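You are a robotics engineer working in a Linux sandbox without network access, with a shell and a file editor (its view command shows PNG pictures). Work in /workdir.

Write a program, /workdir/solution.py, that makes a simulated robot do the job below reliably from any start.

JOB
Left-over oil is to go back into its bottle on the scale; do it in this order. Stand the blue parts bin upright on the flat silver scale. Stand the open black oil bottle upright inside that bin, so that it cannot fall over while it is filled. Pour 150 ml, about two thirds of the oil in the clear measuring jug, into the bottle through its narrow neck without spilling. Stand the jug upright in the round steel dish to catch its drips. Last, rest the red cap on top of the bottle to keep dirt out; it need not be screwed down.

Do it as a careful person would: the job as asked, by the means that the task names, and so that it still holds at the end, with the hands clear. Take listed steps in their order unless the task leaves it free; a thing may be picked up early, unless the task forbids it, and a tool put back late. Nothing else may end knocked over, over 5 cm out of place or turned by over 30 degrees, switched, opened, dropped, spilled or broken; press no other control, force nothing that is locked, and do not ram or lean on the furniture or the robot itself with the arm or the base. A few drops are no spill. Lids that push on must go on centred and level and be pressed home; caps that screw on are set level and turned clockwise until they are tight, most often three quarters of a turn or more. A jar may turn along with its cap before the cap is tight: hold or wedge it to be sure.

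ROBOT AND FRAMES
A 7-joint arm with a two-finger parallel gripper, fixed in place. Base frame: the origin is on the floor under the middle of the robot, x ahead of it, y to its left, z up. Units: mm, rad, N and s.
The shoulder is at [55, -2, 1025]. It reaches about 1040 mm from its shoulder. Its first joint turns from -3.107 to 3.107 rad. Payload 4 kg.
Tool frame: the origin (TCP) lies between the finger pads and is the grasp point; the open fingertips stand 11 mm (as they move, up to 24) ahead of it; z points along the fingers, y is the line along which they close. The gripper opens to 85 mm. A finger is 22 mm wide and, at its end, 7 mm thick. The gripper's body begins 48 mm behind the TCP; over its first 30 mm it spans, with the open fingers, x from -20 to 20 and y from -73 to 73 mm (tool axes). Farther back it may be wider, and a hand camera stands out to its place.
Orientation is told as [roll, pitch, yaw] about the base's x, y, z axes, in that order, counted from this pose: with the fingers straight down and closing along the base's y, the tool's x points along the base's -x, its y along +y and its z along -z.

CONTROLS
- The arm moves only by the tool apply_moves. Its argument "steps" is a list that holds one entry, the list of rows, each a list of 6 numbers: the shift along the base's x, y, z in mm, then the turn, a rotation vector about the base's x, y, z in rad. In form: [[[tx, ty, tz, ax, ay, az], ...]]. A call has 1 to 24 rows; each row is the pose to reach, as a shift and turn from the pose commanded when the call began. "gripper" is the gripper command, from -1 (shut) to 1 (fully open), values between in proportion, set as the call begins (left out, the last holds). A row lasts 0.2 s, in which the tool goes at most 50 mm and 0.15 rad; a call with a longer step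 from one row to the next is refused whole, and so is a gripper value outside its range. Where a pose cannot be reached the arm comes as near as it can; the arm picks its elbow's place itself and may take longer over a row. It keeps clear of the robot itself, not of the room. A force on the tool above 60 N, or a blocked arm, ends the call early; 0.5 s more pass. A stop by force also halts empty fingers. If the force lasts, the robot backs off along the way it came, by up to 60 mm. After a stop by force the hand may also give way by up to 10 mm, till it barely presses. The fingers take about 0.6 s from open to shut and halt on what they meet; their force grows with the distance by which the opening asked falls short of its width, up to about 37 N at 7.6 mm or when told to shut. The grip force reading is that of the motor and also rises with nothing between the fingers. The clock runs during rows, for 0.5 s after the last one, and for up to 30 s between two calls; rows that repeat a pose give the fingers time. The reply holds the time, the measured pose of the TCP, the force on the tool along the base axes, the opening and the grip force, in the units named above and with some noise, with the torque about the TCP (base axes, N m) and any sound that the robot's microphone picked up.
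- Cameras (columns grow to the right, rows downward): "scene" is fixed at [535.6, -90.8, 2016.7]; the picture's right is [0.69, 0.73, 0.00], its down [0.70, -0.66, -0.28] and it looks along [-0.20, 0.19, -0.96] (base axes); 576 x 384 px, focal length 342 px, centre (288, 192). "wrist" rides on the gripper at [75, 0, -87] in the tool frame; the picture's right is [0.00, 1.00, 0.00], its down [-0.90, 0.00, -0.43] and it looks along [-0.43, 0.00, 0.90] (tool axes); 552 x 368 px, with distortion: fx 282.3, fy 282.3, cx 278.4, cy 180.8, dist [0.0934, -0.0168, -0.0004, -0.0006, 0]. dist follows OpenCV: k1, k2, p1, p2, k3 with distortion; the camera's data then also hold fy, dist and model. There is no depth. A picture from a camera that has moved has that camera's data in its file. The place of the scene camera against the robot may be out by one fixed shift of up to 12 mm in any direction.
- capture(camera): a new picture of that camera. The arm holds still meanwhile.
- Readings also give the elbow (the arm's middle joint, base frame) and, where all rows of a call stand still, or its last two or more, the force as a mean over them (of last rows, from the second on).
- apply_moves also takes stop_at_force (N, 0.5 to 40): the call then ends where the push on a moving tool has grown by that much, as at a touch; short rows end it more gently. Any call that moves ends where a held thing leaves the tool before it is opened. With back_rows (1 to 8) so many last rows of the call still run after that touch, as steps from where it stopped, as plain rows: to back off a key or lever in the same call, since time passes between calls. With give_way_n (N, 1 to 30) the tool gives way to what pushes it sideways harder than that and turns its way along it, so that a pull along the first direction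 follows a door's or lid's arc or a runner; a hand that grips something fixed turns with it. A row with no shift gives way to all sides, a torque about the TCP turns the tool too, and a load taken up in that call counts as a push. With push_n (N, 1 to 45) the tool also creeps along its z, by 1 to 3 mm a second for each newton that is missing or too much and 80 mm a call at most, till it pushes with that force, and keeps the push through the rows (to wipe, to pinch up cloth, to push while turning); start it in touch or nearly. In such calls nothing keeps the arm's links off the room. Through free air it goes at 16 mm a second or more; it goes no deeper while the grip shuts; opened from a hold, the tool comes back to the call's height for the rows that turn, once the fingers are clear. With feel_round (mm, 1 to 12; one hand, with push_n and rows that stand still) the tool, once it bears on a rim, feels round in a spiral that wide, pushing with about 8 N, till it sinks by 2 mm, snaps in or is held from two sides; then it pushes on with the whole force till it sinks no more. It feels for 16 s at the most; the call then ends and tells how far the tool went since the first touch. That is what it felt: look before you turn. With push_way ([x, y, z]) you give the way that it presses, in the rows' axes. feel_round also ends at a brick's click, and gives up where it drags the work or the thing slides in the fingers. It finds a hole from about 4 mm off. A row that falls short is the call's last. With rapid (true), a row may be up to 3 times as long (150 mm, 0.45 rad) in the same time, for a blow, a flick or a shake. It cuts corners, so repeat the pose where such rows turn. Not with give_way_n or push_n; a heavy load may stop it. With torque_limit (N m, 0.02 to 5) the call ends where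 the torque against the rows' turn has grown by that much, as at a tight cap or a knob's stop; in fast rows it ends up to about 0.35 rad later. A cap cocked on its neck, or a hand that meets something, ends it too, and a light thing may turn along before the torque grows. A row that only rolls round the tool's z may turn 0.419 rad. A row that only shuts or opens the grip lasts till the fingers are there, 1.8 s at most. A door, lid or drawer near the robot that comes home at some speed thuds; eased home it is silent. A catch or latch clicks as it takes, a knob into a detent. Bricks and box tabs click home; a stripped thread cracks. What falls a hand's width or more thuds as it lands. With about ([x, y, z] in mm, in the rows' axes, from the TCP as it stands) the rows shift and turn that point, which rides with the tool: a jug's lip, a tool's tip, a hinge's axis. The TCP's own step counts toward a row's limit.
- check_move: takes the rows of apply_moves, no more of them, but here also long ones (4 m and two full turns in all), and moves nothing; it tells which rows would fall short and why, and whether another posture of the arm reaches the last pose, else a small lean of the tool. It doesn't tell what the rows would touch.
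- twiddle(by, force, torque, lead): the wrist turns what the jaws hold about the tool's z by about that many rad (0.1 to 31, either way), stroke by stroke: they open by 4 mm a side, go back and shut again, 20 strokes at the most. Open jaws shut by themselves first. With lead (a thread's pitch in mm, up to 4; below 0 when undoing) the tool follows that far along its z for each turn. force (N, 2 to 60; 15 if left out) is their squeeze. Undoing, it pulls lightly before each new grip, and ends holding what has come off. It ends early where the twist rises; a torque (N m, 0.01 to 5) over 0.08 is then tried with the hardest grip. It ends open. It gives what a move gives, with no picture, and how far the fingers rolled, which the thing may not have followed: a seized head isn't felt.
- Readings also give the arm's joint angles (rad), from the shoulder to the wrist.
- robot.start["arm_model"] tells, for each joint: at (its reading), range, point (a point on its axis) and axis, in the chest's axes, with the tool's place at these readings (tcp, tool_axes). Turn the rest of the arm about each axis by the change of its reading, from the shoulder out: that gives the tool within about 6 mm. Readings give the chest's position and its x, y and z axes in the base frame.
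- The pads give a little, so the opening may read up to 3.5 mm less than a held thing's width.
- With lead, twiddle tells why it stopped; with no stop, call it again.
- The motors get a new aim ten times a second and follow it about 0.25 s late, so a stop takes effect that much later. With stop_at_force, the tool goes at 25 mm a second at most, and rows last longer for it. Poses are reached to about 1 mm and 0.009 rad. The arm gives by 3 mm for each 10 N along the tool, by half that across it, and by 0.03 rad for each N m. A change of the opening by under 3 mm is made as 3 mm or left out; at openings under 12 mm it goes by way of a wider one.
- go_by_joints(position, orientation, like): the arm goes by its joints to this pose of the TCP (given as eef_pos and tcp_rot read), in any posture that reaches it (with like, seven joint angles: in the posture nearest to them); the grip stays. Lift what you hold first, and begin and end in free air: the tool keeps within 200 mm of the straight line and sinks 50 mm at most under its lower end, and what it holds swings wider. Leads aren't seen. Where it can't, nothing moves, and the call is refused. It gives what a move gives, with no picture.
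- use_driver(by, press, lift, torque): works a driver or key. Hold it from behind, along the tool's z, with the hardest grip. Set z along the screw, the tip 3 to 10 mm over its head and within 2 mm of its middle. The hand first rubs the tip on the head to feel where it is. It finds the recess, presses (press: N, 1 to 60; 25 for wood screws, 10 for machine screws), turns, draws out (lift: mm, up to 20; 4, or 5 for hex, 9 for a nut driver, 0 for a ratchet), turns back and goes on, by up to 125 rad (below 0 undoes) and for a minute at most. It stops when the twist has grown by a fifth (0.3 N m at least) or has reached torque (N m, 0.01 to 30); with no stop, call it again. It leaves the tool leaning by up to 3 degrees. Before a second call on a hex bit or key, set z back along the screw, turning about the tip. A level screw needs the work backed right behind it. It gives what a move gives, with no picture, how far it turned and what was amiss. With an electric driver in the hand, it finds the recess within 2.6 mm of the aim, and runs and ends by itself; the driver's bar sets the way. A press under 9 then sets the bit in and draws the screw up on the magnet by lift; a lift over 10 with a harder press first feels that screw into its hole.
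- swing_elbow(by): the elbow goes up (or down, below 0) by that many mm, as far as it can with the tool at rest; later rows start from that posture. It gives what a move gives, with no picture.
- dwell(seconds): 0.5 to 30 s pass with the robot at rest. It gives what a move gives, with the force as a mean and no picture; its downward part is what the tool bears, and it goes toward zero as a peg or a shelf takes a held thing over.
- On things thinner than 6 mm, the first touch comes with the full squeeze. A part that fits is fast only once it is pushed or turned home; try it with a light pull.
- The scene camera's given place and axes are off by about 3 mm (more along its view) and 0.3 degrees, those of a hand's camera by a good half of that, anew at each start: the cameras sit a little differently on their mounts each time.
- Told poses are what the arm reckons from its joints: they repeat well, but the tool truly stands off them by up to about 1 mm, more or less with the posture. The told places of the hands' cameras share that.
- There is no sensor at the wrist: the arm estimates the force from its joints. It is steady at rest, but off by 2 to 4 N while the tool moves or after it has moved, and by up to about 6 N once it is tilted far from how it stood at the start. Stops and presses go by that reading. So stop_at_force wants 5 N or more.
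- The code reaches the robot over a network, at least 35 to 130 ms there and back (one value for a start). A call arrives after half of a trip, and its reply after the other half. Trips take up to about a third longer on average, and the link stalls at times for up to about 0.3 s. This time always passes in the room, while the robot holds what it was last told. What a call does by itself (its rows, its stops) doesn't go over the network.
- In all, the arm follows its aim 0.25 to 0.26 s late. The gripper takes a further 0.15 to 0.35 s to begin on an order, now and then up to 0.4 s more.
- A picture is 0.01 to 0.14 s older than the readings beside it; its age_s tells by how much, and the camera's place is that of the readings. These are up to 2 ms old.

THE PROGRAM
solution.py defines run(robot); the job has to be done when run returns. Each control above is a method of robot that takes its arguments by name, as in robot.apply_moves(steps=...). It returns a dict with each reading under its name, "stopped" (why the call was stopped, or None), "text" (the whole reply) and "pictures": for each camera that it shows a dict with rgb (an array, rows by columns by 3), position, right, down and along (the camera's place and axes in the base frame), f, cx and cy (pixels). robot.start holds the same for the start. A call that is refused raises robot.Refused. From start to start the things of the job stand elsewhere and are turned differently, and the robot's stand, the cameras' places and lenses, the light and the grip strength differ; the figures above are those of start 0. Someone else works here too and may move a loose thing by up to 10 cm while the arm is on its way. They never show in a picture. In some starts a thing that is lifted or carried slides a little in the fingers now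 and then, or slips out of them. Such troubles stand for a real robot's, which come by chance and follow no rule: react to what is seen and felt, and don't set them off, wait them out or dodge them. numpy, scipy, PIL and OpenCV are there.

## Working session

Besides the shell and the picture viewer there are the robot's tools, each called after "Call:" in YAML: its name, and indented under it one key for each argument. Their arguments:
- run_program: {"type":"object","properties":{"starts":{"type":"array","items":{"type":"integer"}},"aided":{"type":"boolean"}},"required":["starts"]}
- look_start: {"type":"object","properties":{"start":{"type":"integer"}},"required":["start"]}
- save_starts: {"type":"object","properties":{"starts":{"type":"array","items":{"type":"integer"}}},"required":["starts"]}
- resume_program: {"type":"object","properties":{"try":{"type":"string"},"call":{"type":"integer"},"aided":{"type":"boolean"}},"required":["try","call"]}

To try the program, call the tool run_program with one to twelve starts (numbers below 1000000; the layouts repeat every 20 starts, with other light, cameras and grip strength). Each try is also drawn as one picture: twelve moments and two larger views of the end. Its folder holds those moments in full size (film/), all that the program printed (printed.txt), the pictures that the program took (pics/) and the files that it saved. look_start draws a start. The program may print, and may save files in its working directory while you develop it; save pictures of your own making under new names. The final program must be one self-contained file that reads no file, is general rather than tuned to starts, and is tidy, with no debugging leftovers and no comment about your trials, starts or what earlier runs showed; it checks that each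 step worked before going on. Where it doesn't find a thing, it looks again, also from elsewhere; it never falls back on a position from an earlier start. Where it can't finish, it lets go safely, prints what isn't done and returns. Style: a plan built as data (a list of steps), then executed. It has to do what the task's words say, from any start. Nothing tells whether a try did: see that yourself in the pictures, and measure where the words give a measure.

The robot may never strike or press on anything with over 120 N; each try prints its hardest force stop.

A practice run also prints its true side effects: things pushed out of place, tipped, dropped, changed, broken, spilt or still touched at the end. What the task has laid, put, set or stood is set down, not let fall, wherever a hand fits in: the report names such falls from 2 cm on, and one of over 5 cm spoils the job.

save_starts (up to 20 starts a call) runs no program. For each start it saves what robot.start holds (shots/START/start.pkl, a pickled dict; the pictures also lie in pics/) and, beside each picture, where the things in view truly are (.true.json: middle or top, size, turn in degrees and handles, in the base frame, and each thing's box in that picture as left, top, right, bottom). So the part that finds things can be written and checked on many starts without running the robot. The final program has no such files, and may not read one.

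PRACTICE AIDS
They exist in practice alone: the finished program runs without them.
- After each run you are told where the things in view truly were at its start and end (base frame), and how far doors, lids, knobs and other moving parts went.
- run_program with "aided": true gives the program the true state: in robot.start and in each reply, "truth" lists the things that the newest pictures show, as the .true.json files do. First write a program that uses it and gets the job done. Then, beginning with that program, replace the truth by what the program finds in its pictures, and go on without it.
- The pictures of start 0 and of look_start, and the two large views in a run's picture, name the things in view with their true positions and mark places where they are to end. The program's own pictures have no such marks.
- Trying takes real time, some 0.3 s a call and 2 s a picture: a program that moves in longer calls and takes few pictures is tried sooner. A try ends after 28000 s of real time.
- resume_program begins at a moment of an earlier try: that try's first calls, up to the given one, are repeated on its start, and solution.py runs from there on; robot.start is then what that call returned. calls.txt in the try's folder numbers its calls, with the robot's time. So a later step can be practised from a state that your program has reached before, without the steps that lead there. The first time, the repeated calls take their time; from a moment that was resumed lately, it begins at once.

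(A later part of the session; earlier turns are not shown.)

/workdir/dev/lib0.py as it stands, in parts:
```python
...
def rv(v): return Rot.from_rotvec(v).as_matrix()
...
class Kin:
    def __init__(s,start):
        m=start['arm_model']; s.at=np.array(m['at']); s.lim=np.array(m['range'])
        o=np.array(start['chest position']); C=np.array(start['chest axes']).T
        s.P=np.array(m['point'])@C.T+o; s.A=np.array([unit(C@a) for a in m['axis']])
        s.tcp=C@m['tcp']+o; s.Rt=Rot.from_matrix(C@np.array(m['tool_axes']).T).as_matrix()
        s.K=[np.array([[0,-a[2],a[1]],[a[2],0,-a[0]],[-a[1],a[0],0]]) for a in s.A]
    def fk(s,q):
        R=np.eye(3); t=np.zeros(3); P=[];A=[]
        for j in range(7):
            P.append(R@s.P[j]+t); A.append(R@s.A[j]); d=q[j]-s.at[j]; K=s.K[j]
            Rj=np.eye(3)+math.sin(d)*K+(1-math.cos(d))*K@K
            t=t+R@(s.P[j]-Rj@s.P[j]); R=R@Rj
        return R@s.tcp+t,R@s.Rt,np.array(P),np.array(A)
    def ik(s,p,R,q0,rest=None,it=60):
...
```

View /tmp/a.png

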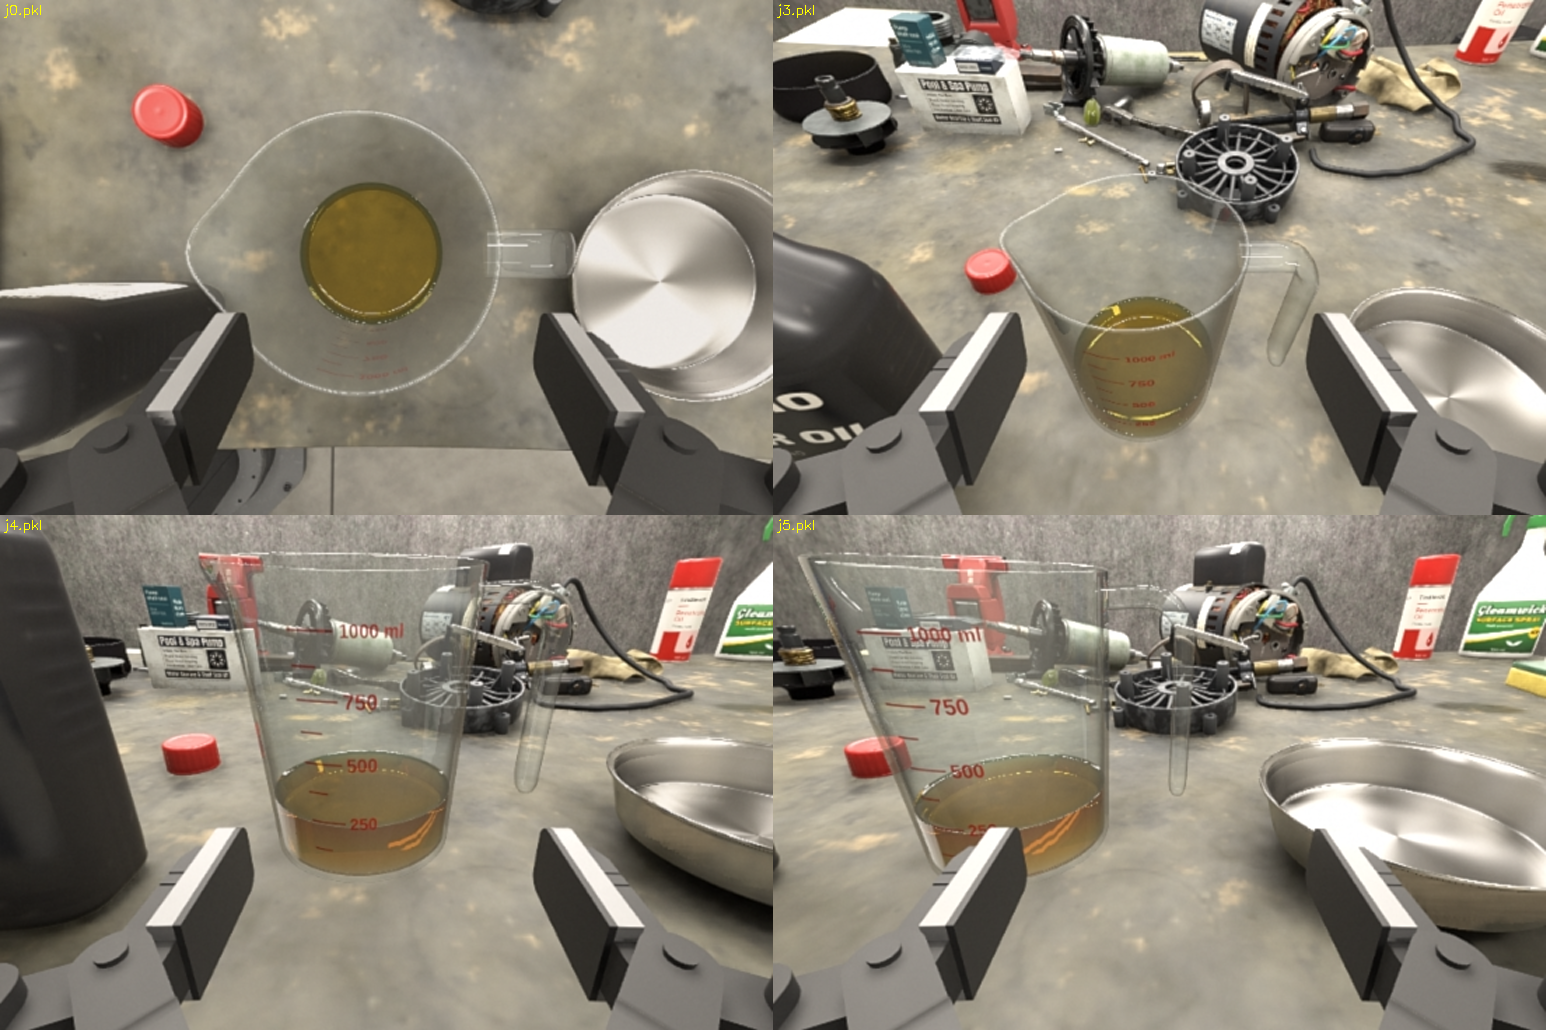

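View /tmp/b.png

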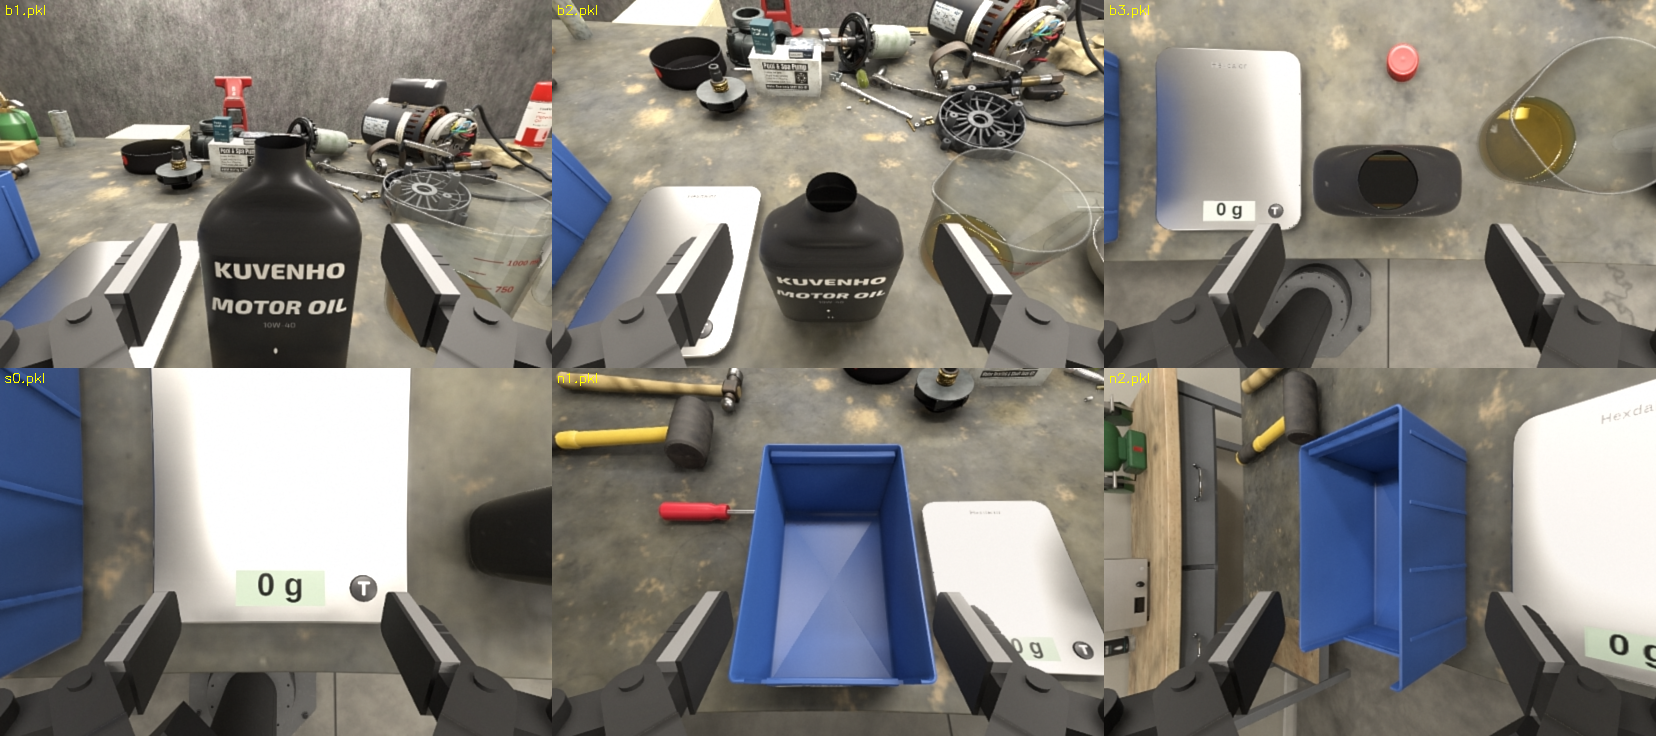

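```bash
cd /workdir; cat > dev/vis0.py <<'EOF'
import numpy as np, cv2, pickle, math
Z=np.array([0,0,1.0])
def project(pic,P):
    P=np.asarray(P,float); d=P-np.asarray(pic['position'])
    z=np.maximum(d@np.asarray(pic['along']),1e-3); x=d@np.asarray(pic['right'])/z; y=d@np.asarray(pic['down'])/z
    if 'dist' in pic:
        k1,k2,p1,p2,k3=pic['dist']; r2=np.minimum(x*x+y*y,2.5); g=1+r2*(k1+r2*(k2+r2*k3))
        x,y=x*g+2*p1*x*y+p2*(r2+2*x*x),y*g+p1*(r2+2*y*y)+2*p2*x*y
    return np.stack([pic['f']*x+pic['cx'],pic.get('fy',pic['f'])*y+pic['cy']],-1)
def rectify(pic,o,a,b,ar,br,s,off=0.0):
    A,B=np.meshgrid(np.arange(ar[0],ar[1],1/s),np.arange(br[1],br[0],-1/s))
    uv=(project(pic,o+A[...,None]*a+B[...,None]*b)+off).astype(np.float32)
    return cv2.remap(pic['rgb'],uv[...,0],uv[...,1],cv2.INTER_CUBIC)
def grid(im,ar,br,s,step=10):
    im=np.ascontiguousarray(im[:,:,::-1]); g=im.copy()
    for x in range(math.ceil(ar[0]/step)*step,ar[1],step):
        X=int(round((x-ar[0])*s)); cv2.line(g,(X,0),(X,im.shape[0]),(255,255,0) if x%50 else (0,0,255),1)
        if x%(2*step)==0: cv2.putText(im,str(x),(X+1,10),0,0.35,(0,255,255),1)
    for y in range(math.ceil(br[0]/step)*step,br[1],step):
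        Y=int(round((br[1]-y)*s)); cv2.line(g,(0,Y),(im.shape[1],Y),(255,255,0) if y%50 else (0,0,255),1)
        if y%(2*step)==0: cv2.putText(im,str(y),(0,Y-1),0,0.35,(0,255,255),1)
    return cv2.addWeighted(im,0.78,g,0.22,0)
def load(f): return pickle.load(open(f,'rb'))['pic']
def tile(ims,cols):
    h=max(i.shape[0] for i in ims); w=max(i.shape[1] for i in ims); rows=(len(ims)+cols-1)//cols
    M=np.zeros((rows*h,cols*w,3),np.uint8)
    for k,i in enumerate(ims): M[k//cols*h:k//cols*h+i.shape[0],k%cols*w:k%cols*w+i.shape[1]]=i
    return M
EOF
cat > /tmp/r.py <<'EOF'
import sys; sys.path.insert(0,'/workdir/dev')
from vis0 import *
D='/workdir/runs/005_start11/'
u=np.array([1,-1,0])/2**.5; v=np.array([1,1,0])/2**.5
J=np.array([703,46,860.]); B=np.array([537,141,860.])
ims=[]
ar,br=(-100,100),(-10,160)
for n in ('j3','j5'):
    ims.append(grid(rectify(load(D+n+'.pkl'),J,u,Z,ar,br,3.8),ar,br,3.8))
br=(-70,70)
ims.append(grid(rectify(load(D+'j0.pkl'),J+145*Z,u,v,ar,br,3.8),ar,br,3.8))
ar,br=(-100,100),(90,230)
ims.append(grid(rectify(load(D+'b1.pkl'),B,u,Z,ar,br,3.8),ar,br,3.8))
cv2.imwrite('/tmp/a.png',tile(ims,2))
EOF
python3 /tmp/r.py
```

```text
(no output)
```

View /tmp/a.png

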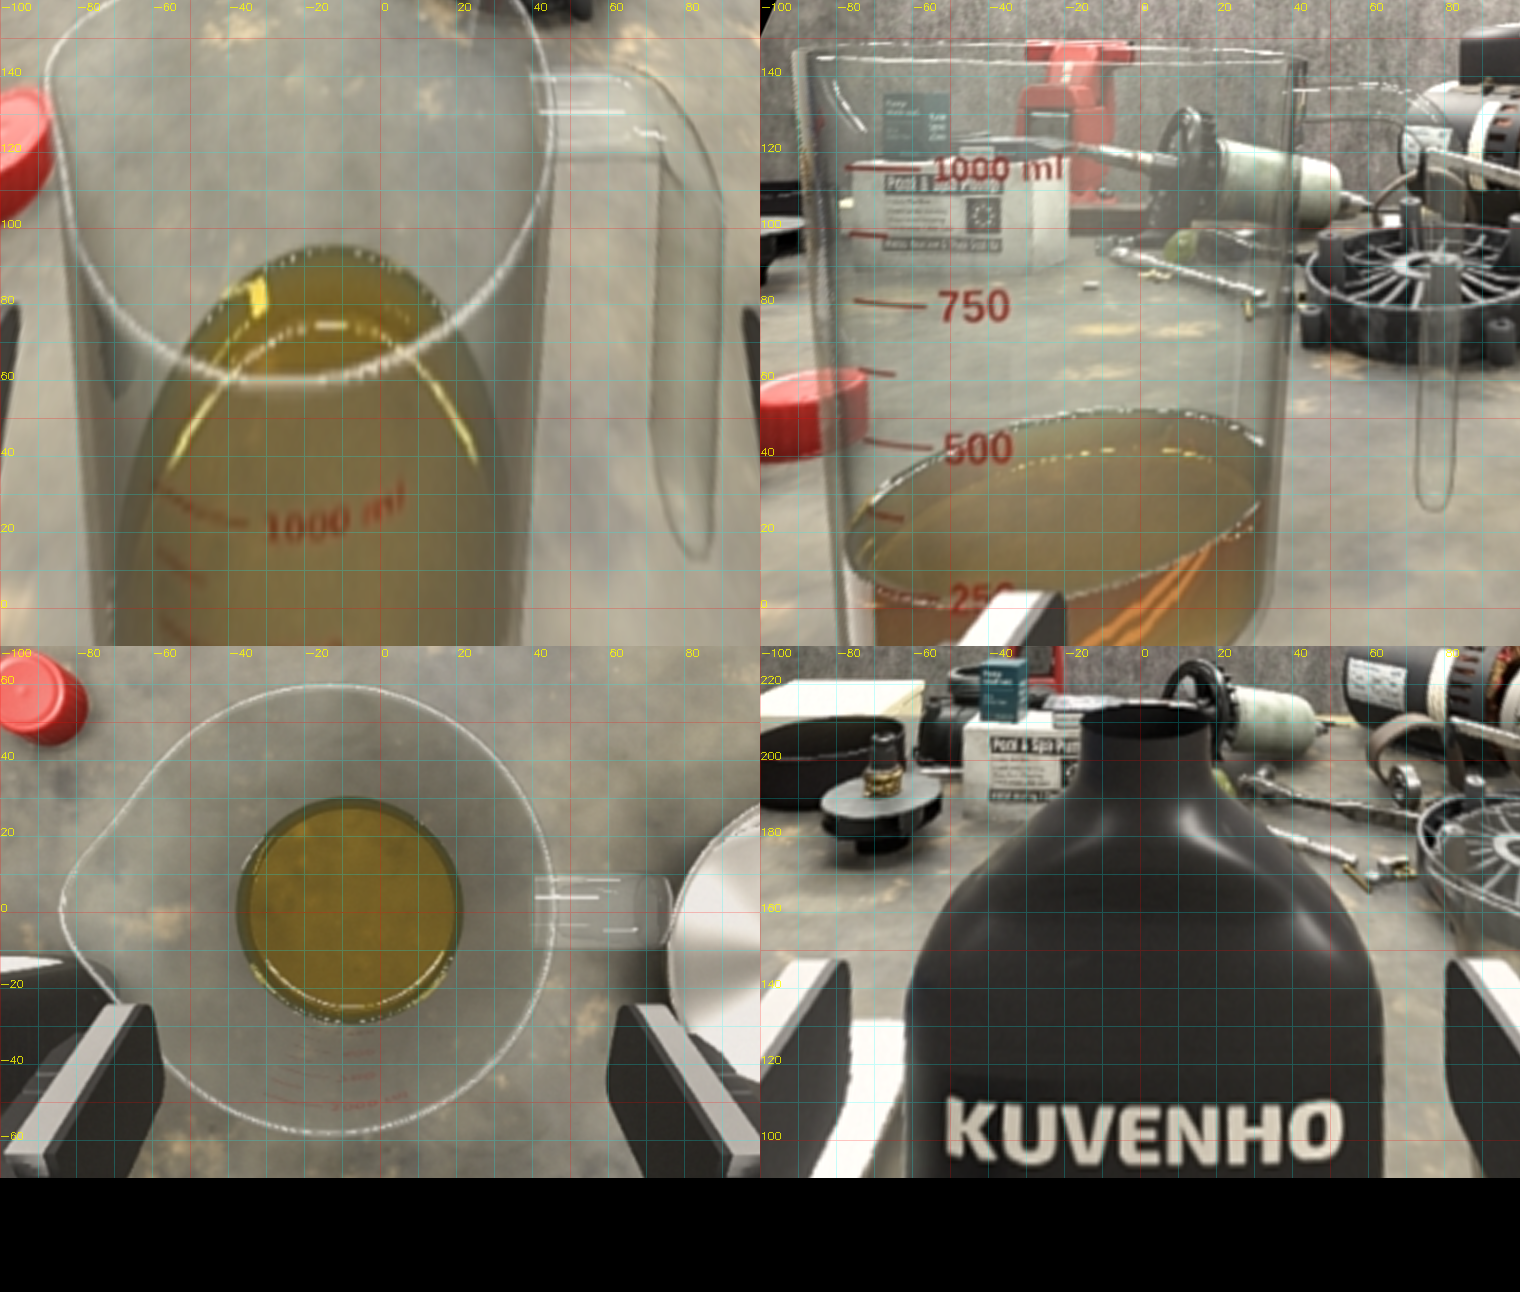

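```bash
cd /workdir; cat > /tmp/r.py <<'EOF'
import sys; sys.path.insert(0,'/workdir/dev')
from vis0 import *
ims=[]
for i in (0,1,3,6,16,2):
    pic=pickle.load(open(f'/workdir/shots/{i}/start.pkl','rb'))['pictures']['scene']
    im=pic['rgb'][:,:,::-1].copy()
    for z in range(740,1900,100):
        a=np.linspace(0,6.28,20); P=np.stack([-60+30*np.cos(a),170+30*np.sin(a),z+0*a],1)
        cv2.polylines(im,[project(pic,P).round().astype(np.int32)],True,(0,255,0) if z!=1340 else (0,0,255),1)
    ims.append(im)
cv2.imwrite('/tmp/a.png',cv2.resize(tile(ims,3),None,fx=0.8,fy=0.8,interpolation=cv2.INTER_AREA))
D='/workdir/runs/005_start11/'
u=np.array([1,-1,0])/2**.5; v=np.array([1,1,0])/2**.5
N=np.array([283,453,860.]); S=np.array([438,311,860.])
ims=[]
ar,br=(-130,130),(-90,90)
ims.append(grid(rectify(load(D+'n0.pkl'),N+125*Z,v,-u,ar,br,2.6),ar,br,2.6))
ims.append(grid(rectify(load(D+'n0.pkl'),N+4*Z,v,-u,ar,br,2.6),ar,br,2.6))
ar,br=(-130,130),(-20,140)
ims.append(grid(rectify(load(D+'n2.pkl'),N+73*u,v,Z,ar,br,2.6),ar,br,2.6))
ar,br=(-100,100),(-125,-20)
ims.append(grid(rectify(load(D+'s0.pkl'),S+18*Z,u,v,ar,br,3.3),ar,br,3.3))
cv2.imwrite('/tmp/b.png',tile(ims,2))
EOF
python3 /tmp/r.py
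```

```text
(no output)
```

View /tmp/a.png

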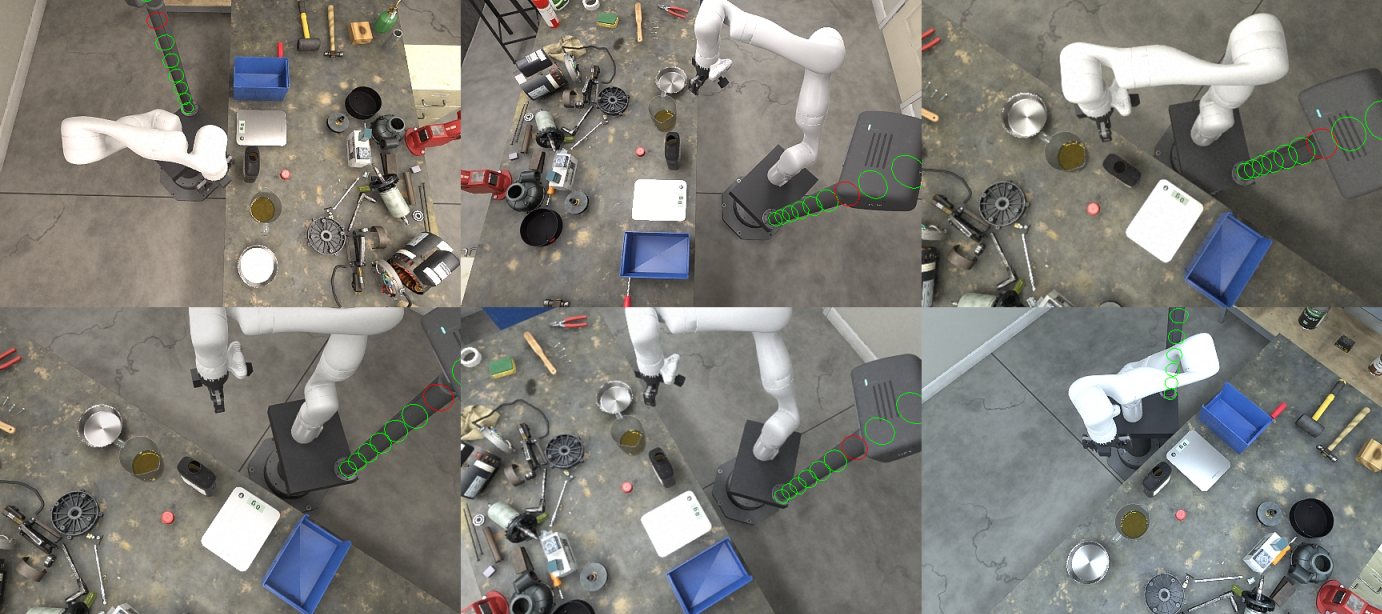

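View /tmp/b.png

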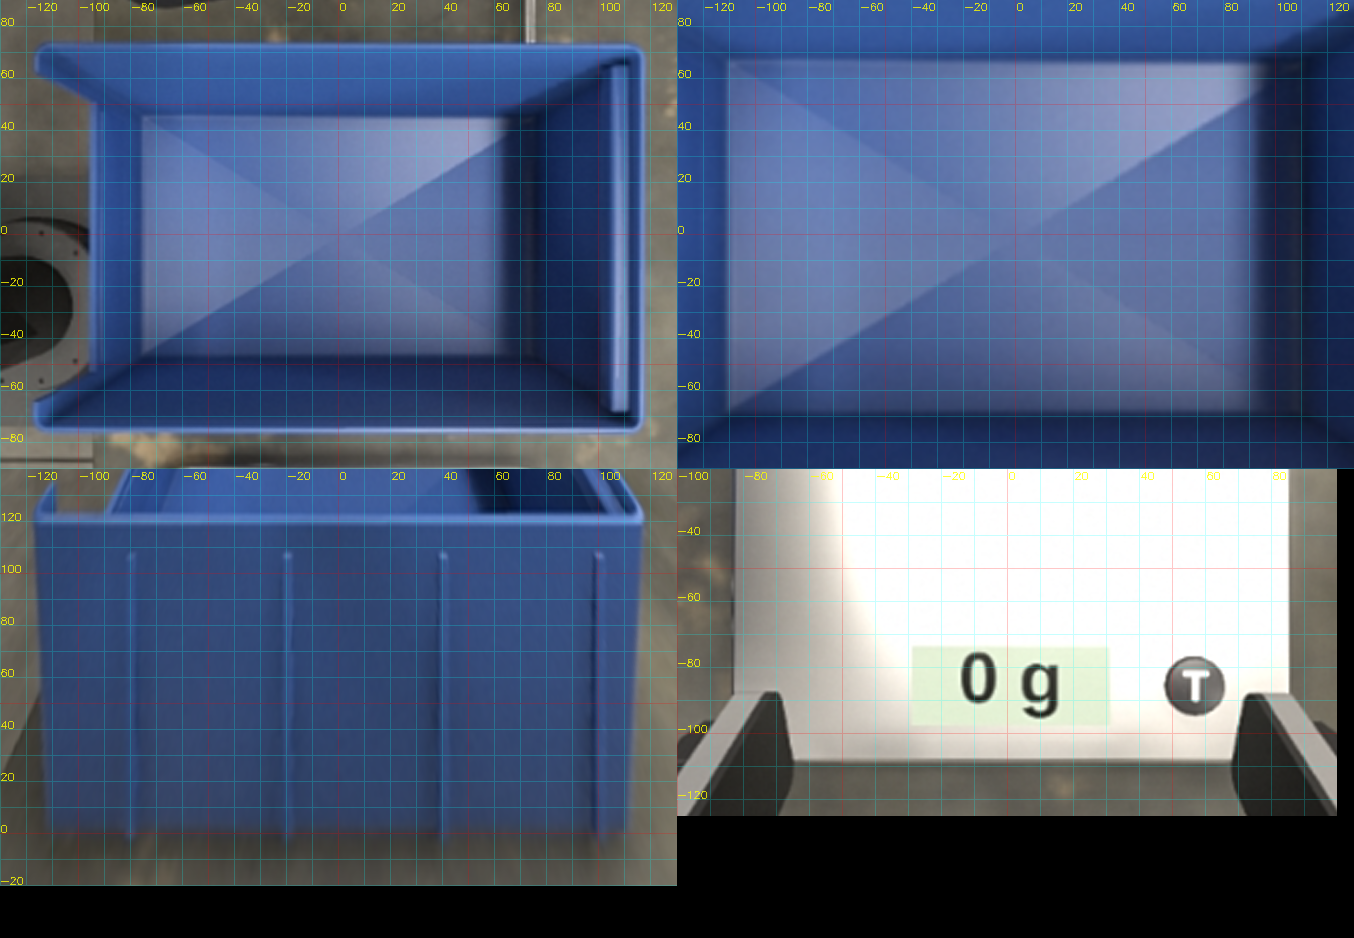

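```bash
cd /workdir; cat > /tmp/k.py <<'EOF'
import sys,re; sys.path.insert(0,'/workdir/dev')
from lib0 import *
np.set_printoptions(precision=2,suppress=True,linewidth=150)
K=Kin(pickle.load(open('shots/11/start.pkl','rb')))
L=[l for l in open('runs/005_start11/printed.txt') if re.match(r'^[a-z]\d |^10.2',l)]
Q=[np.array(eval(l[l.rindex('['):])) for l in L]
for a,b in zip(Q,Q[1:]):
    p0,Ra,*_=K.fk(a); p1,Rb,*_=K.fk(b); w=Rot.from_matrix(Rb@Ra.T).as_rotvec(); q=a
    for t in np.linspace(0,1,30): q,e=K.ik(p0+(p1-p0)*t,rv(w*t)@Ra,q)
    print(b,q-b,round(e,4))
EOF
python3 /tmp/k.py
```

```text
[-0.16  0.56 -0.06  1.15 -0.34  1.18  1.  ] [-0.06  0.01 -0.1  -0.    0.07 -0.01 -0.04] 0.0
[-0.23  0.7  -0.06  1.03 -0.35  1.18  1.07] [ 0. -0.  0.  0. -0.  0.  0.] 0.0001
[-0.12  0.47 -0.09  1.43 -0.35  0.96  0.99] [ 0.   -0.    0.01  0.   -0.    0.    0.  ] 0.0001
[-1.18  0.81 -0.99  1.83 -1.03  0.6   2.12] [ 0.24 -0.17  0.45  0.01 -0.29  0.29  0.17] 0.0
[-1.33  1.56 -1.14  1.87 -0.96  0.49  2.71] [ 0.03 -0.06  0.07  0.   -0.11  0.07  0.09] 0.0
[-1.24  1.48 -1.05  1.61 -0.88  0.7   2.49] [ 0.   -0.    0.    0.   -0.01  0.    0.  ] 0.0
[-1.42  1.76 -1.3   2.09 -0.87  0.17  2.75] [ 0.01 -0.04  0.04  0.   -0.17  0.05  0.15] 0.0
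[-1.69  1.75 -1.5   2.52 -0.89 -0.09  2.62] [ 0.    0.01 -0.01  0.   -0.07 -0.01  0.06] 0.0
[-1.4   1.79 -1.8   2.51 -0.79 -0.42  2.36] [ 0.01  0.02 -0.02  0.   -0.05 -0.02  0.05] 0.0
[-1.67  0.45 -1.61  2.21 -1.15  0.49  1.94] [ 0.28  0.62 -0.42  0.   -0.76 -0.97  0.83] 0.0
[-0.72  0.22 -0.98  1.57 -0.07  1.06  0.61] [-0.05  0.02 -0.08 -0.    0.04 -0.   -0.03] 0.0
[-0.18  0.56 -0.78  1.2   0.26  1.1   0.29] [-0.    0.   -0.01 -0.    0.01  0.   -0.  ] 0.0
[-0.2   0.15 -0.89  2.19  0.15  0.42  0.01] [ 0.   -0.    0.01  0.   -0.   -0.    0.  ] 0.0001
[ 0.44  0.2  -1.    1.55  0.47  1.14 -0.74] [-0.01  0.   -0.02 -0.    0.01  0.   -0.01] 0.0
[ 0.27 -0.38 -0.98  2.21  0.35  0.36 -0.84] [ 0.02  0.01  0.01  0.    0.05  0.01 -0.05] 0.0
[ 0.94  0.22  0.8   1.89 -1.04  1.32  0.85] [ 0.09  0.02  0.12  0.   -0.02  0.04  0.02] 0.0
```

```bash
cd /workdir; cat > dev/core.py <<'EOF'
import math
from dataclasses import dataclass

import cv2
import numpy as np
from scipy import ndimage, optimize
from scipy.spatial.transform import Rotation

X, Y, Z = np.eye(3)
TOOL_DOWN = np.diag([-1.0, 1.0, -1.0])
CAMERA_AT = np.array([75.0, 0.0, -87.0])
CAMERA_LEAN = math.radians(25.6)
MAST = np.array([-60.0, 170.0])
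BENCH = 860.0


# ---------------------------------------------------------------- poses

def unit(v):
    return np.asarray(v, float) / np.linalg.norm(v)


def turn(axis, angle):
    return Rotation.from_rotvec(np.asarray(axis, float) * angle).as_matrix()


def pose(at=(0, 0, 0), axes=np.eye(3)):
    T = np.eye(4)
    T[:3, :3], T[:3, 3] = axes, at
    return T


def standing(x, y, z, yaw):
    return pose((x, y, z), turn(Z, yaw))


def shifted(T, by):
    return pose(T[:3, 3] + by, T[:3, :3])


def placed(T, points):
    return np.asarray(points, float) @ T[:3, :3].T + T[:3, 3]


def inverse(T):
    return pose(-T[:3, :3].T @ T[:3, 3], T[:3, :3].T)


def yaw_of(T):
    return math.atan2(T[1, 0], T[0, 0])


def wrap(angle):
    return (angle + math.pi) % (2 * math.pi) - math.pi


def difference(A, B):
    """Shift and rotation vector that lead from pose A to pose B."""
    return B[:3, 3] - A[:3, 3], Rotation.from_matrix(B[:3, :3] @ A[:3, :3].T).as_rotvec()


def between(A, B, share):
    shift, spin = difference(A, B)
    return pose(A[:3, 3] + share * shift, turn(spin, share) @ A[:3, :3])


def tool_axes(heading, lean=0.0):
    """Fingers down, the camera on the side `heading`, the fingers leaning towards that side by `lean`."""
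    return turn(Z, heading + math.pi) @ turn(Y, lean) @ TOOL_DOWN


def resample(route, step, step_angle):
    """Poses along a route, no more than the given steps apart."""
    out = []
    for A, B in zip(route, route[1:]):
        shift, spin = difference(A, B)
        count = max(1, math.ceil(max(np.linalg.norm(shift) / step, np.linalg.norm(spin) / step_angle)))
        out += [between(A, B, k / count) for k in range(1, count + 1)]
    return out


# ---------------------------------------------------------------- kinematics

class Kinematics:
    """The arm's geometry, used to choose grips and postures that keep a whole move in reach."""

    def __init__(self, start):
        model = start["arm_model"]
        origin, axes = np.array(start["chest position"]), np.array(start["chest axes"]).T
        self.zero = np.array(model["at"])
        self.low, self.high = np.array(model["range"]).T
        self.points = np.array(model["point"]) @ axes.T + origin
        self.axes = np.array([unit(axes @ a) for a in model["axis"]])
        self.tool = pose(axes @ model["tcp"] + origin,
                         Rotation.from_matrix(axes @ np.array(model["tool_axes"]).T).as_matrix())
        self.skew = [np.cross(np.eye(3), a) for a in self.axes]
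        self.hand = np.linalg.norm(self.tool[:3, 3] - self.points[5])

    def forward(self, q):
        """Tool place, tool axes, joint places and joint axes for many postures at once."""
        R, t = np.tile(np.eye(3), (len(q), 1, 1)), np.zeros((len(q), 3))
        points, axes = [], []
        for j, K in enumerate(self.skew):
            points.append(R @ self.points[j] + t)
            axes.append(R @ self.axes[j])
            angle = (q[:, j] - self.zero[j])[:, None, None]
            R = R @ (np.eye(3) + np.sin(angle) * K + (1 - np.cos(angle)) * (K @ K))
            t = points[-1] - R @ self.points[j]
        return R @ self.tool[:3, 3] + t, R @ self.tool[:3, :3], np.stack(points, 1), np.stack(axes, 1)

    def track(self, q, goals, rounds):
        """Least joint motion towards the goals, as the arm itself moves; gives postures and their cost."""
        for left in range(rounds, -1, -1):
            at, R, points, axes = self.forward(q)
            error = np.hstack([(goals[:, :3, 3] - at) / 300,
                               Rotation.from_matrix(goals[:, :3, :3] @ R.transpose(0, 2, 1)).as_rotvec()])
            if left:
                J = np.concatenate([np.cross(axes, at[:, None] - points) / 300, axes], 2)
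                step = (J @ np.linalg.solve(J.transpose(0, 2, 1) @ J + 1e-3 * np.eye(6), error[..., None]))[..., 0]
                step /= np.maximum(1, np.abs(step).max(1, keepdims=True) / 0.4)
                q = np.clip(q + step, self.low, self.high)
        return q, self.strain(q, points, at) + 300 * np.maximum(0, np.linalg.norm(error, axis=1) - 0.004)

    def strain(self, q, points, at):
        """Cost of coming near joint limits, the robot's mast, or the things on the bench."""
        margin = np.minimum(q - self.low, self.high - q)
        cost = 6 * (np.maximum(0, np.array([.4, .4, .4, .35, .4, .3, .4]) - margin) ** 2).sum(1) / 0.16
        elbow, wrist = points[:, 3], points[:, 5]
        links = np.stack([elbow, (points[:, 1] + elbow) / 2, (elbow + wrist) / 2, wrist, (wrist + at) / 2, at], 1)
        mast = np.linalg.norm(links[..., :2] - MAST, axis=2) - np.clip((links[..., 2] - 1330) * 0.8, 0, 90)
        cost += 6 * (np.maximum(0, 170 - mast.min(1)) / 70) ** 2
        cost += 3 * (np.maximum(0, BENCH + 400 - elbow[:, 2]) / 100) ** 2
        return cost + 0.05 * q[:, 2] ** 2

    def seeds(self, T):
        wrist = T[:3, 3] - self.hand * T[:3, 2] - self.points[1]
        side = math.atan2(wrist[1], wrist[0])
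        return [[side + 0.7 * swing, 0.45, swing, 1.4, 0.0, 1.2, roll]
                for swing in (-0.7, 0.0, 0.7) for roll in (-1.6, 1.6)]

    def rate(self, routes, start=None):
        """Cost of each route and the posture to begin it in (any posture, unless `start` is given)."""
        paths = [[route[0]] + resample(route, 50, 0.15) for route in routes]
        owners = [(i, seed) for i, path in enumerate(paths)
                  for seed in (self.seeds(path[0]) if start is None else [start])]
        which, q = np.array([i for i, _ in owners]), np.array([seed for _, seed in owners], float)
        worst, total = np.zeros(len(q)), np.zeros(len(q))
        longest = max(map(len, paths))
        for k in range(longest):
            goals = np.array([path[min(k, len(path) - 1)] for path in paths])[which]
            moved, cost = self.track(q, goals, 3 if k else 25)
            if k:
                cost += 10 * np.maximum(0, np.abs(moved - q).max(1) - 0.35)
            else:
                first = moved
            q, worst, total = moved, np.maximum(worst, cost), total + cost
        cost = worst + 0.2 * total / longest
        best = [min(np.flatnonzero(which == i), key=cost.__getitem__) for i in range(len(routes))]
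        return cost[best], first[best]


# ---------------------------------------------------------------- the arm

class Trouble(Exception):
    """A step did not go as planned."""


class Arm:
    def __init__(self, robot):
        self.robot = robot
        self.model = Kinematics(robot.start)
        self.note(robot.start)

    def note(self, reply):
        self.reply = reply
        self.pose = pose(reply["eef_pos"], Rotation.from_euler("xyz", reply["tcp_rot"]).as_matrix() @ TOOL_DOWN)
        self.joints, self.width = np.array(reply["joint angles"]), reply["width"]
        return reply

    def rows(self, poses):
        return [[np.concatenate(difference(self.pose, T)).tolist() for T in poses]]

    def play(self, poses, **options):
        """Runs through poses, one a row; gives the reason if the arm stopped early."""
        calls = math.ceil(len(poses) / 24)
        for part in np.array_split(np.array(poses), calls):
            reply = self.note(self.robot.apply_moves(steps=self.rows(part), **options))
            if reply["stopped"]:
                return reply["stopped"]
            shift, spin = difference(self.pose, part[-1])
            if np.linalg.norm(shift) > 8 or np.linalg.norm(spin) > 0.06:
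                raise Trouble("a pose was out of reach: " + reply['text'])
        return None

    def move(self, *route, speed=150.0, rate=0.6, **options):
        """Moves along a route (mm/s, rad/s), easing in and out of each leg."""
        poses = []
        for A, B in zip((self.pose, *route), route):
            shift, spin = difference(A, B)
            count = math.ceil(1.3 * max(np.linalg.norm(shift) / speed, np.linalg.norm(spin) / rate) / 0.2 + 0.5)
            share = np.arange(1, count + 1) / count
            poses += [between(A, B, s) for s in share - 0.6 * np.sin(2 * math.pi * share) / (4 * math.pi)]
        stopped = self.play(poses, **options)
        if stopped:
            raise Trouble(f"the arm stopped: {stopped}")

    def jump(self, T, posture):
        angles = Rotation.from_matrix(T[:3, :3] @ TOOL_DOWN).as_euler("xyz")
        self.note(self.robot.go_by_joints(position=T[:3, 3].tolist(), orientation=angles.tolist(),
                                          like=posture.tolist()))

    def grip(self, width):
        command = float(np.clip(width / 42.5 - 1, -1, 1))
        self.note(self.robot.apply_moves(steps=[[[0.0] * 6] * 4], gripper=command))

    def touch_down(self, depth, force=6.0, speed=10.0):
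        """Sinks by at most `depth` and tells whether something was met."""
        count = math.ceil(depth / (0.2 * speed))
        poses = [shifted(self.pose, -Z * depth * k / count) for k in range(1, count + 1)]
        return bool(self.play(poses, stop_at_force=force))

    def picture(self, camera="wrist"):
        return self.robot.capture(camera=camera)["pictures"][camera]
EOF
cat > dev/exp1.py <<'EOF'

import pickle
SIZES={'bin':('parts bin',125),'bottle':('motor oil bottle',223),'jug':('measuring jug',145),'cap':('lid',22),'scale':('kitchen scale',18),'dish':('steel parts dish',42)}
class Truth:
    def __init__(s,robot): s.robot=robot; s.T={}; s.raw={}; s.upd(robot.start)
    def upd(s,rep):
        for t in rep.get('truth',[]):
            s.raw[t['name']]=t
        for k,(n,h) in SIZES.items():
            if n in s.raw:
                t=s.raw[n]; T=standing(t['centre'][0],t['centre'][1],t['foot_top_z'][0],math.radians(t['yaw']))
                if k=='jug': T=T@pose((-14,0,0))
                s.T[k]=T
        if 'scale' not in s.T:
            t=s.raw['kitchen scale pan']; s.T['scale']=standing(*t['top'][:2],860,math.radians(t['yaw']))@pose((0,-18,0))
        if 'dish' not in s.T and 'dish' in s.raw:
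            t=s.raw['dish']; s.T['dish']=standing(*t['top'][:2],860,0)
def snap(A,TR,name,thing=None,cam='wrist'):
    rep=A.robot.capture(camera=cam); TR.upd(rep)
    pickle.dump(dict(pic=rep['pictures'][cam],pose=A.pose,truth=rep.get('truth')),open(name+'.pkl','wb'))
    msg=f"{name} t={A.reply['clock']} tcp={A.pose[:3,3].round(1)} w={A.width} F={A.reply['contact_force']} q={A.joints.round(2)}"
    if thing:
        t=TR.raw[SIZES[thing][0]]
        msg+=f" | {t['centre']} yaw {t['yaw']} tilt {t['tilt']} {t['foot_top_z']} inhand {placed(inverse(A.pose),t['centre']).round(1)}"
    print(msg)
def choose(A,opts,routes,extra=None):
    cost,q=A.model.rate(routes)
    if extra is not None: cost=cost+extra
    i=int(np.argmin(cost)); print('choice',np.round(opts[i],2),round(cost[i],2),q[i].round(2)); return opts[i],routes[i],q[i]
def goto(A,T,q):
    up=shifted(A.pose,Z*max(0,1170-A.pose[2,3]))
    if A.pose[2,3]<1150: A.move(up)
    A.jump(T,q)
def carry(src,dst,G,h):
    a=shifted(src,Z*(h-src[2,3])); b=shifted(dst,Z*(h-dst[2,3]))
    g=src@G
    return [shifted(g,Z*max(60,1130-g[2,3])),g,a@G,b@G,shifted(dst,Z*8)@G,shifted(dst,Z*60)@G]
def do_bin(A,TR):
    opts=[(s,f,l,y) for s in(1,-1) for f in(1,-1) for l in(0,.35,-.35) for y in(1,-1)]
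    def route(s,f,l,y):
        G=pose((s*73,10,110),tool_axes(f*math.pi/2,l))
        dst=TR.T['scale']@standing(0,22,18,y*math.pi/2)
        return carry(TR.T['bin'],dst,G,920)
    o,r,q=choose(A,opts,[route(*o) for o in opts],[abs(o[2]) for o in opts])
    goto(A,r[0],q); A.grip(36); A.move(r[1]); snap(A,TR,'bin0','bin'); A.grip(0); snap(A,TR,'bin1','bin')
    A.move(r[2],speed=80); snap(A,TR,'bin2','bin'); A.move(r[3],r[4]); snap(A,TR,'bin3','bin')
    print('touch',A.touch_down(20)); snap(A,TR,'bin4','bin'); A.grip(36); A.move(r[5]); snap(A,TR,'bin5','bin')
def do_bottle(A,TR):
    opts=[(h,l) for h in np.radians(np.arange(0,360,90)) for l in(0,.3,-.3)]
    def route(h,l):
        G=pose((0,0,212),tool_axes(h,l)); b=TR.T['bottle']
        dy=wrap(2*(yaw_of(TR.T['bin'])+math.pi/2-yaw_of(b)))/2
        dst=standing(*TR.T['bin'][:2,3],882,yaw_of(b)+dy)
        return carry(b,dst,G,1020)
    o,r,q=choose(A,opts,[route(*o) for o in opts],[abs(o[1])+abs(math.sin(o[0])) for o in opts])
    goto(A,r[0],q); A.grip(0); A.move(shifted(r[1],Z*50)); print('probe',A.touch_down(45),A.pose[:3,3]); A.move(r[0])
    A.grip(70); A.move(r[1]); snap(A,TR,'bot0','bottle'); A.grip(0); snap(A,TR,'bot1','bottle')
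    A.move(r[2],speed=100); snap(A,TR,'bot2','bottle'); A.move(r[3],r[4]); snap(A,TR,'bot3','bottle')
    print('touch',A.touch_down(20)); snap(A,TR,'bot4','bottle'); A.grip(70); A.move(r[5]); snap(A,TR,'bot5','bottle')
LIP=np.array([-72,0,145.])
def jug_at(mouth,yaw,tilt,back=5,up=14):
    away=np.clip((math.radians(55)-tilt)/math.radians(40),0,1)
    R=turn(Z,yaw)@turn(Y,-tilt)
    lip=mouth+turn(Z,yaw)@[back+60*away,0,up+45*min(1,away*1.5)]
    return pose(lip-R@LIP,R)
def do_jug(A,TR):
    mouth=TR.T['bottle'][:3,3]+Z*211
    J=TR.T['jug']
    opts=[(f,a,y) for f in(1,-1) for a in(.26,0) for y in np.radians(np.arange(-180,180,20))]
    def grasp(f,a): return pose((90,0,120),tool_axes(math.pi if f>0 else 0,-a*f))
    def route(f,a,y):
        G=grasp(f,a); yaw=yaw_of(J)+y
        r=[shifted(J@G,Z*120),J@G,shifted(J@G,Z*160)]
        return r+[jug_at(mouth,yaw,math.radians(t))@G for t in(0,20,40,60,84)]
    o,r,q=choose(A,opts,[route(*o) for o in opts],[abs(o[2])*.2+(o[0]<0)*.5+(o[1]==0) for o in opts])
    G=grasp(*o[:2]); yaw=yaw_of(J)+o[2]
    goto(A,r[0],q); A.grip(50); A.move(r[1]); snap(A,TR,'jug0','jug'); A.grip(0); snap(A,TR,'jug1','jug')
    A.move(r[2],speed=80); snap(A,TR,'jug2','jug'); A.move(r[3]); snap(A,TR,'jug3','jug')
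    A.play([jug_at(mouth,yaw,math.radians(t))@G for t in np.arange(3,55,3)]); snap(A,TR,'jug4','jug')
    for t in range(56,80,2):
        A.play([jug_at(mouth,yaw,math.radians(k))@G for k in np.linspace(t-2,t,6)[1:]]+[jug_at(mouth,yaw,math.radians(t))@G]*8)
        snap(A,TR,f'pour{t}','jug',cam='scene')
        if t in(66,72): snap(A,TR,f'pourw{t}')
    A.play([jug_at(mouth,yaw,math.radians(t))@G for t in np.arange(76,-1,-4)]); snap(A,TR,'jug5','jug')
    D=TR.T['dish']; here=A.pose@inverse(G)
    opts=[(y,) for y in np.radians(np.arange(-170,180,20))]
    def route2(y):
        dst=standing(*D[:2,3],874,yaw+y)
        return [A.pose,shifted(dst,Z*(here[2,3]-874))@G,shifted(dst,Z*8)@G]
    rs=[route2(*o) for o in opts]; cost,_=A.model.rate(rs,A.joints); i=int(np.argmin(cost+[abs(o[0])*.2 for o in opts])); print('dish',opts[i],cost[i])
    A.move(*rs[i][1:]); snap(A,TR,'jug6','jug'); print('touch',A.touch_down(20)); snap(A,TR,'jug7','jug'); A.grip(50); A.move(shifted(A.pose,Z*100)); snap(A,TR,'jug8','jug')
def do_cap(A,TR):
    opts=[(h,l) for h in np.radians(np.arange(0,360,30)) for l in(0,)]
    def route(h,l):
        G=pose((0,0,26),tool_axes(h,l)); b=TR.T['cap']
        dst=standing(*TR.T['bottle'][:2,3],TR.T['bottle'][2,3]+222,yaw_of(b))
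        return carry(b,dst,G,1130)
    o,r,q=choose(A,opts,[route(*o) for o in opts])
    goto(A,r[0],q); A.grip(70); A.move(r[1]); snap(A,TR,'cap0','cap'); A.grip(30); snap(A,TR,'cap1','cap')
    A.move(r[2],speed=100); snap(A,TR,'cap2','cap'); A.move(r[3],r[4]); snap(A,TR,'cap3','cap')
    print('touch',A.touch_down(40)); snap(A,TR,'cap4','cap'); A.grip(70); A.move(r[5]); snap(A,TR,'cap5','cap')
def read(A,TR,name):
    S=TR.T['scale']; y=yaw_of(S)
    cam=placed(S,(0,-130,290)); R=tool_axes(y+math.pi/2,0.45)
    T=pose(cam-R@CAMERA_AT,R)
    c,q=A.model.rate([[T,T]]); goto(A,T,q[0]); snap(A,TR,name)
def run(robot):
    np.set_printoptions(suppress=True,linewidth=200)
    A=Arm(robot); TR=Truth(robot)
    do_bin(A,TR); do_bottle(A,TR); read(A,TR,'read0'); do_jug(A,TR); read(A,TR,'read1'); do_cap(A,TR)
EOF
cat dev/core.py dev/exp1.py > solution.py; python3 -c "
import solution as s, numpy as np
print(s.tool_axes(0,0).round(2), s.tool_axes(0,0.3).round(2))"
```

```text
[[ 1. -0.  0.]
 [-0. -1.  0.]
 [ 0.  0. -1.]] [[ 0.96 -0.    0.3 ]
 [-0.   -1.   -0.  ]
 [ 0.3   0.   -0.96]]
```

Call:
run_program:
  starts: [0]
  aided: true

```text
start 0: the program crashed; ended at 145 s after 82 calls; force stops 0; side effects: jug tipped; spilled 220 ml or g; jug is still touched; something was spilt; picture: runs/006_start0/film.png
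truly, at the start (base frame, mm): parts bin middle [141.0, 453.0, 922.0], turned -45.0 degrees; kitchen scale pan top [310.0, 324.0, 878.0], turned -45.0 degrees; motor oil bottle middle [396.0, 141.0, 971.0], turned -45.0 degrees; tub top [141.0, 453.0, 864.0], turned -45.0 degrees; measuring jug middle [562.0, 46.0, 932.0], turned -45.0 degrees; dish top [686.0, -106.0, 874.0], turned -45.0 degrees; lid middle [516.0, 233.0, 871.0], turned -45.0 degrees; kitchen scale tare button middle [275.0, 211.0, 879.0], slid to -0.0 (shut 0.0, open 2.0); steel parts dish middle [686.0, -106.0, 881.0], turned -45.0 degrees; kitchen scale middle [297.0, 311.0, 869.0], turned -45.0 degrees
truly, at the end (base frame, mm): parts bin middle [45.0, 494.0, 922.0], turned -87.0 degrees; kitchen scale pan top [310.0, 324.0, 878.0], turned -45.0 degrees; motor oil bottle middle [45.0, 496.0, 975.0], turned 4.0 degrees; measuring jug middle [675.0, -18.0, 1023.0], turned 86.0 degrees; dish top [686.0, -106.0, 874.0], turned -45.0 degrees; lid middle [516.0, 233.0, 871.0], turned -45.0 degrees; steel parts dish middle [686.0, -106.0, 881.0], turned -45.0 degrees; pump seal plate middle [794.0, 165.0, 894.0], turned -60.0 degrees; upper puller jaw middle [909.0, 212.0, 936.0], turned to 21.0 degrees (shut -6.0, open 28.0); front puller jaw middle [892.0, 194.0, 873.0], turned to -0.3 degrees (shut -6.0, open 28.0); puller spindle middle [900.0, 222.0, 886.0], slid to 0.0 (shut -60.0, open 2.0); bearing puller middle [946.0, 175.0, 903.0], turned -45.0 degrees; puller screw middle [979.0, 142.0, 897.0], turned to -0.0 degrees (shut -14400.0, open 480.0); pressure switch middle [991.0, 121.0, 873.0], turned -47.0 degrees; rear puller jaw middle [928.0, 230.0, 873.0], turned to -0.0 degrees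 (shut -6.0, open 28.0); worn bearing middle [885.0, 293.0, 880.0], turned 53.0 degrees
truly, parts that move: kitchen scale tare button slides from 0 (shut) to 2 (open) mm: -0 at the start, -0 to -0 on the way, -0 at the end; shaft seal box lid turns from 0 (shut) to 150 (open) degrees: -0 at the start, -0 to -0 on the way, -0 at the end; repair kit box lid turns from 0 (shut) to 150 (open) degrees: -0 at the start, -0 to -0 on the way, -0 at the end; bearing box lid turns from 0 (shut) to 150 (open) degrees: -0 at the start, -0 to -0 on the way, -0 at the end; upper puller jaw turns from -6 (shut) to 28 (open) degrees: 21 at the start, 21 to 21 on the way, 21 at the end; front puller jaw turns from -6 (shut) to 28 (open) degrees: -0.3 at the start, -0.3 to -0.3 on the way, -0.3 at the end; puller spindle slides from -60 (shut) to 2 (open) mm: 0 at the start, 0 to 0 on the way, 0 at the end; puller screw turns from -14400 (shut) to 480 (open) degrees: -0 at the start, -0 to -0 on the way, -0 at the end
.0] inhand [-45.9   0.7  93.3]
pourw72 t=123.0 tcp=[ 282.8  399.4 1252.6] w=22.1 F=[2.8, -0.1, 1.6] q=[-0.57  0.83 -1.6   1.84 -0.82  0.79  1.75]
pour74 t=126.3 tcp=[ 285.1  395.1 1256.1] w=22.1 F=[2.6, 0.1, 0.8] q=[-0.58  0.85 -1.61  1.85 -0.84  0.78  1.77] | [247.0, 479.0, 1208.0] yaw -65.0 tilt 129 [1094.0, 1321.0] inhand [-46.    0.8  93.2]
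pour76 t=129.6 tcp=[ 286.7  389.9 1258.7] w=22.1 F=[3.3, 0.2, 1.4] q=[-0.58  0.89 -1.62  1.86 -0.85  0.78  1.8 ] | [247.0, 476.0, 1214.0] yaw -65.0 tilt 131 [1100.0, 1327.0] inhand [-46.4   0.7  94. ]
pour78 t=132.8 tcp=[ 289.1  385.8 1259.9] w=22.1 F=[3.2, -0.8, 0.4] q=[-0.59  0.92 -1.63  1.88 -0.86  0.76  1.83] | [250.0, 473.0, 1217.0] yaw -65.0 tilt 133 [1105.0, 1330.0] inhand [-47.    0.7  93.6]
jug5 t=137.7 tcp=[ 220.5  533.2 1127.5] w=22.1 F=[1.1, -0.9, 0.1] q=[ 0.8   0.55 -0.75  1.02  0.22  1.47  0.58] | [229.0, 516.0, 1024.0] yaw 115.0 tilt 55 [911.0, 1136.0] inhand [-45.8   0.1  94.8]
dish (np.float64(-0.5235987755982988),) 66.43780522144895
Traceback (most recent call last):
  File "solution.py", line 333, in run
    do_bin(A,TR); do_bottle(A,TR); read(A,TR,'read0'); do_jug(A,TR); read(A,TR,'read1'); do_cap(A,TR)
                                                       ~~~~~~^^^^^^
  File "solution.py", line 314, in do_jug
    A.move(*rs[i][1:]); snap(A,TR,'jug6','jug'); print('touch',A.touch_down(20)); snap(A,TR,'jug7','jug'); A.grip(50); A.move(shifted(A.pose,Z*100)); snap(A,TR,'jug8','jug')
    ~~~~~~^^^^^^^^^^^^
  File "solution.py", line 203, in move
    stopped = self.play(poses, **options)
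  File "solution.py", line 192, in play
    raise Trouble("a pose was out of reach: " + reply['text'])
<run_path>.Trouble: a pose was out of reach: clock: 145.2
eef_pos: [675.8, 2.0, 1125.9]
tcp_rot: [0.002, 0.26, -1.639]
contact_force: [0.6, -0.3, -1.1]
ft_torque: [-0.01, 0.03, -0.03]
width: 22.1
gripper_force: 37.0
joint angles: [-0.152, 0.962, -0.483, 0.108, 0.155, 2.072, 1.452]
elbow: [398.0, -58.0, 1267.8]
out of reach, approached as far as the arm can: row 12 (row 12: joint 6 at its end (1 is at the shoulder); short by 10.0 mm and 0.0 rad)
joints allow a turn about the tool's z of: [4.538, -1.571]
chest position: [-0.1, -0.1, 1024.7]
chest axes: [[1.0, 0.0, 0.0], [0.0, 1.0, 0.0], [0.0, 0.0, 1.0]]
```

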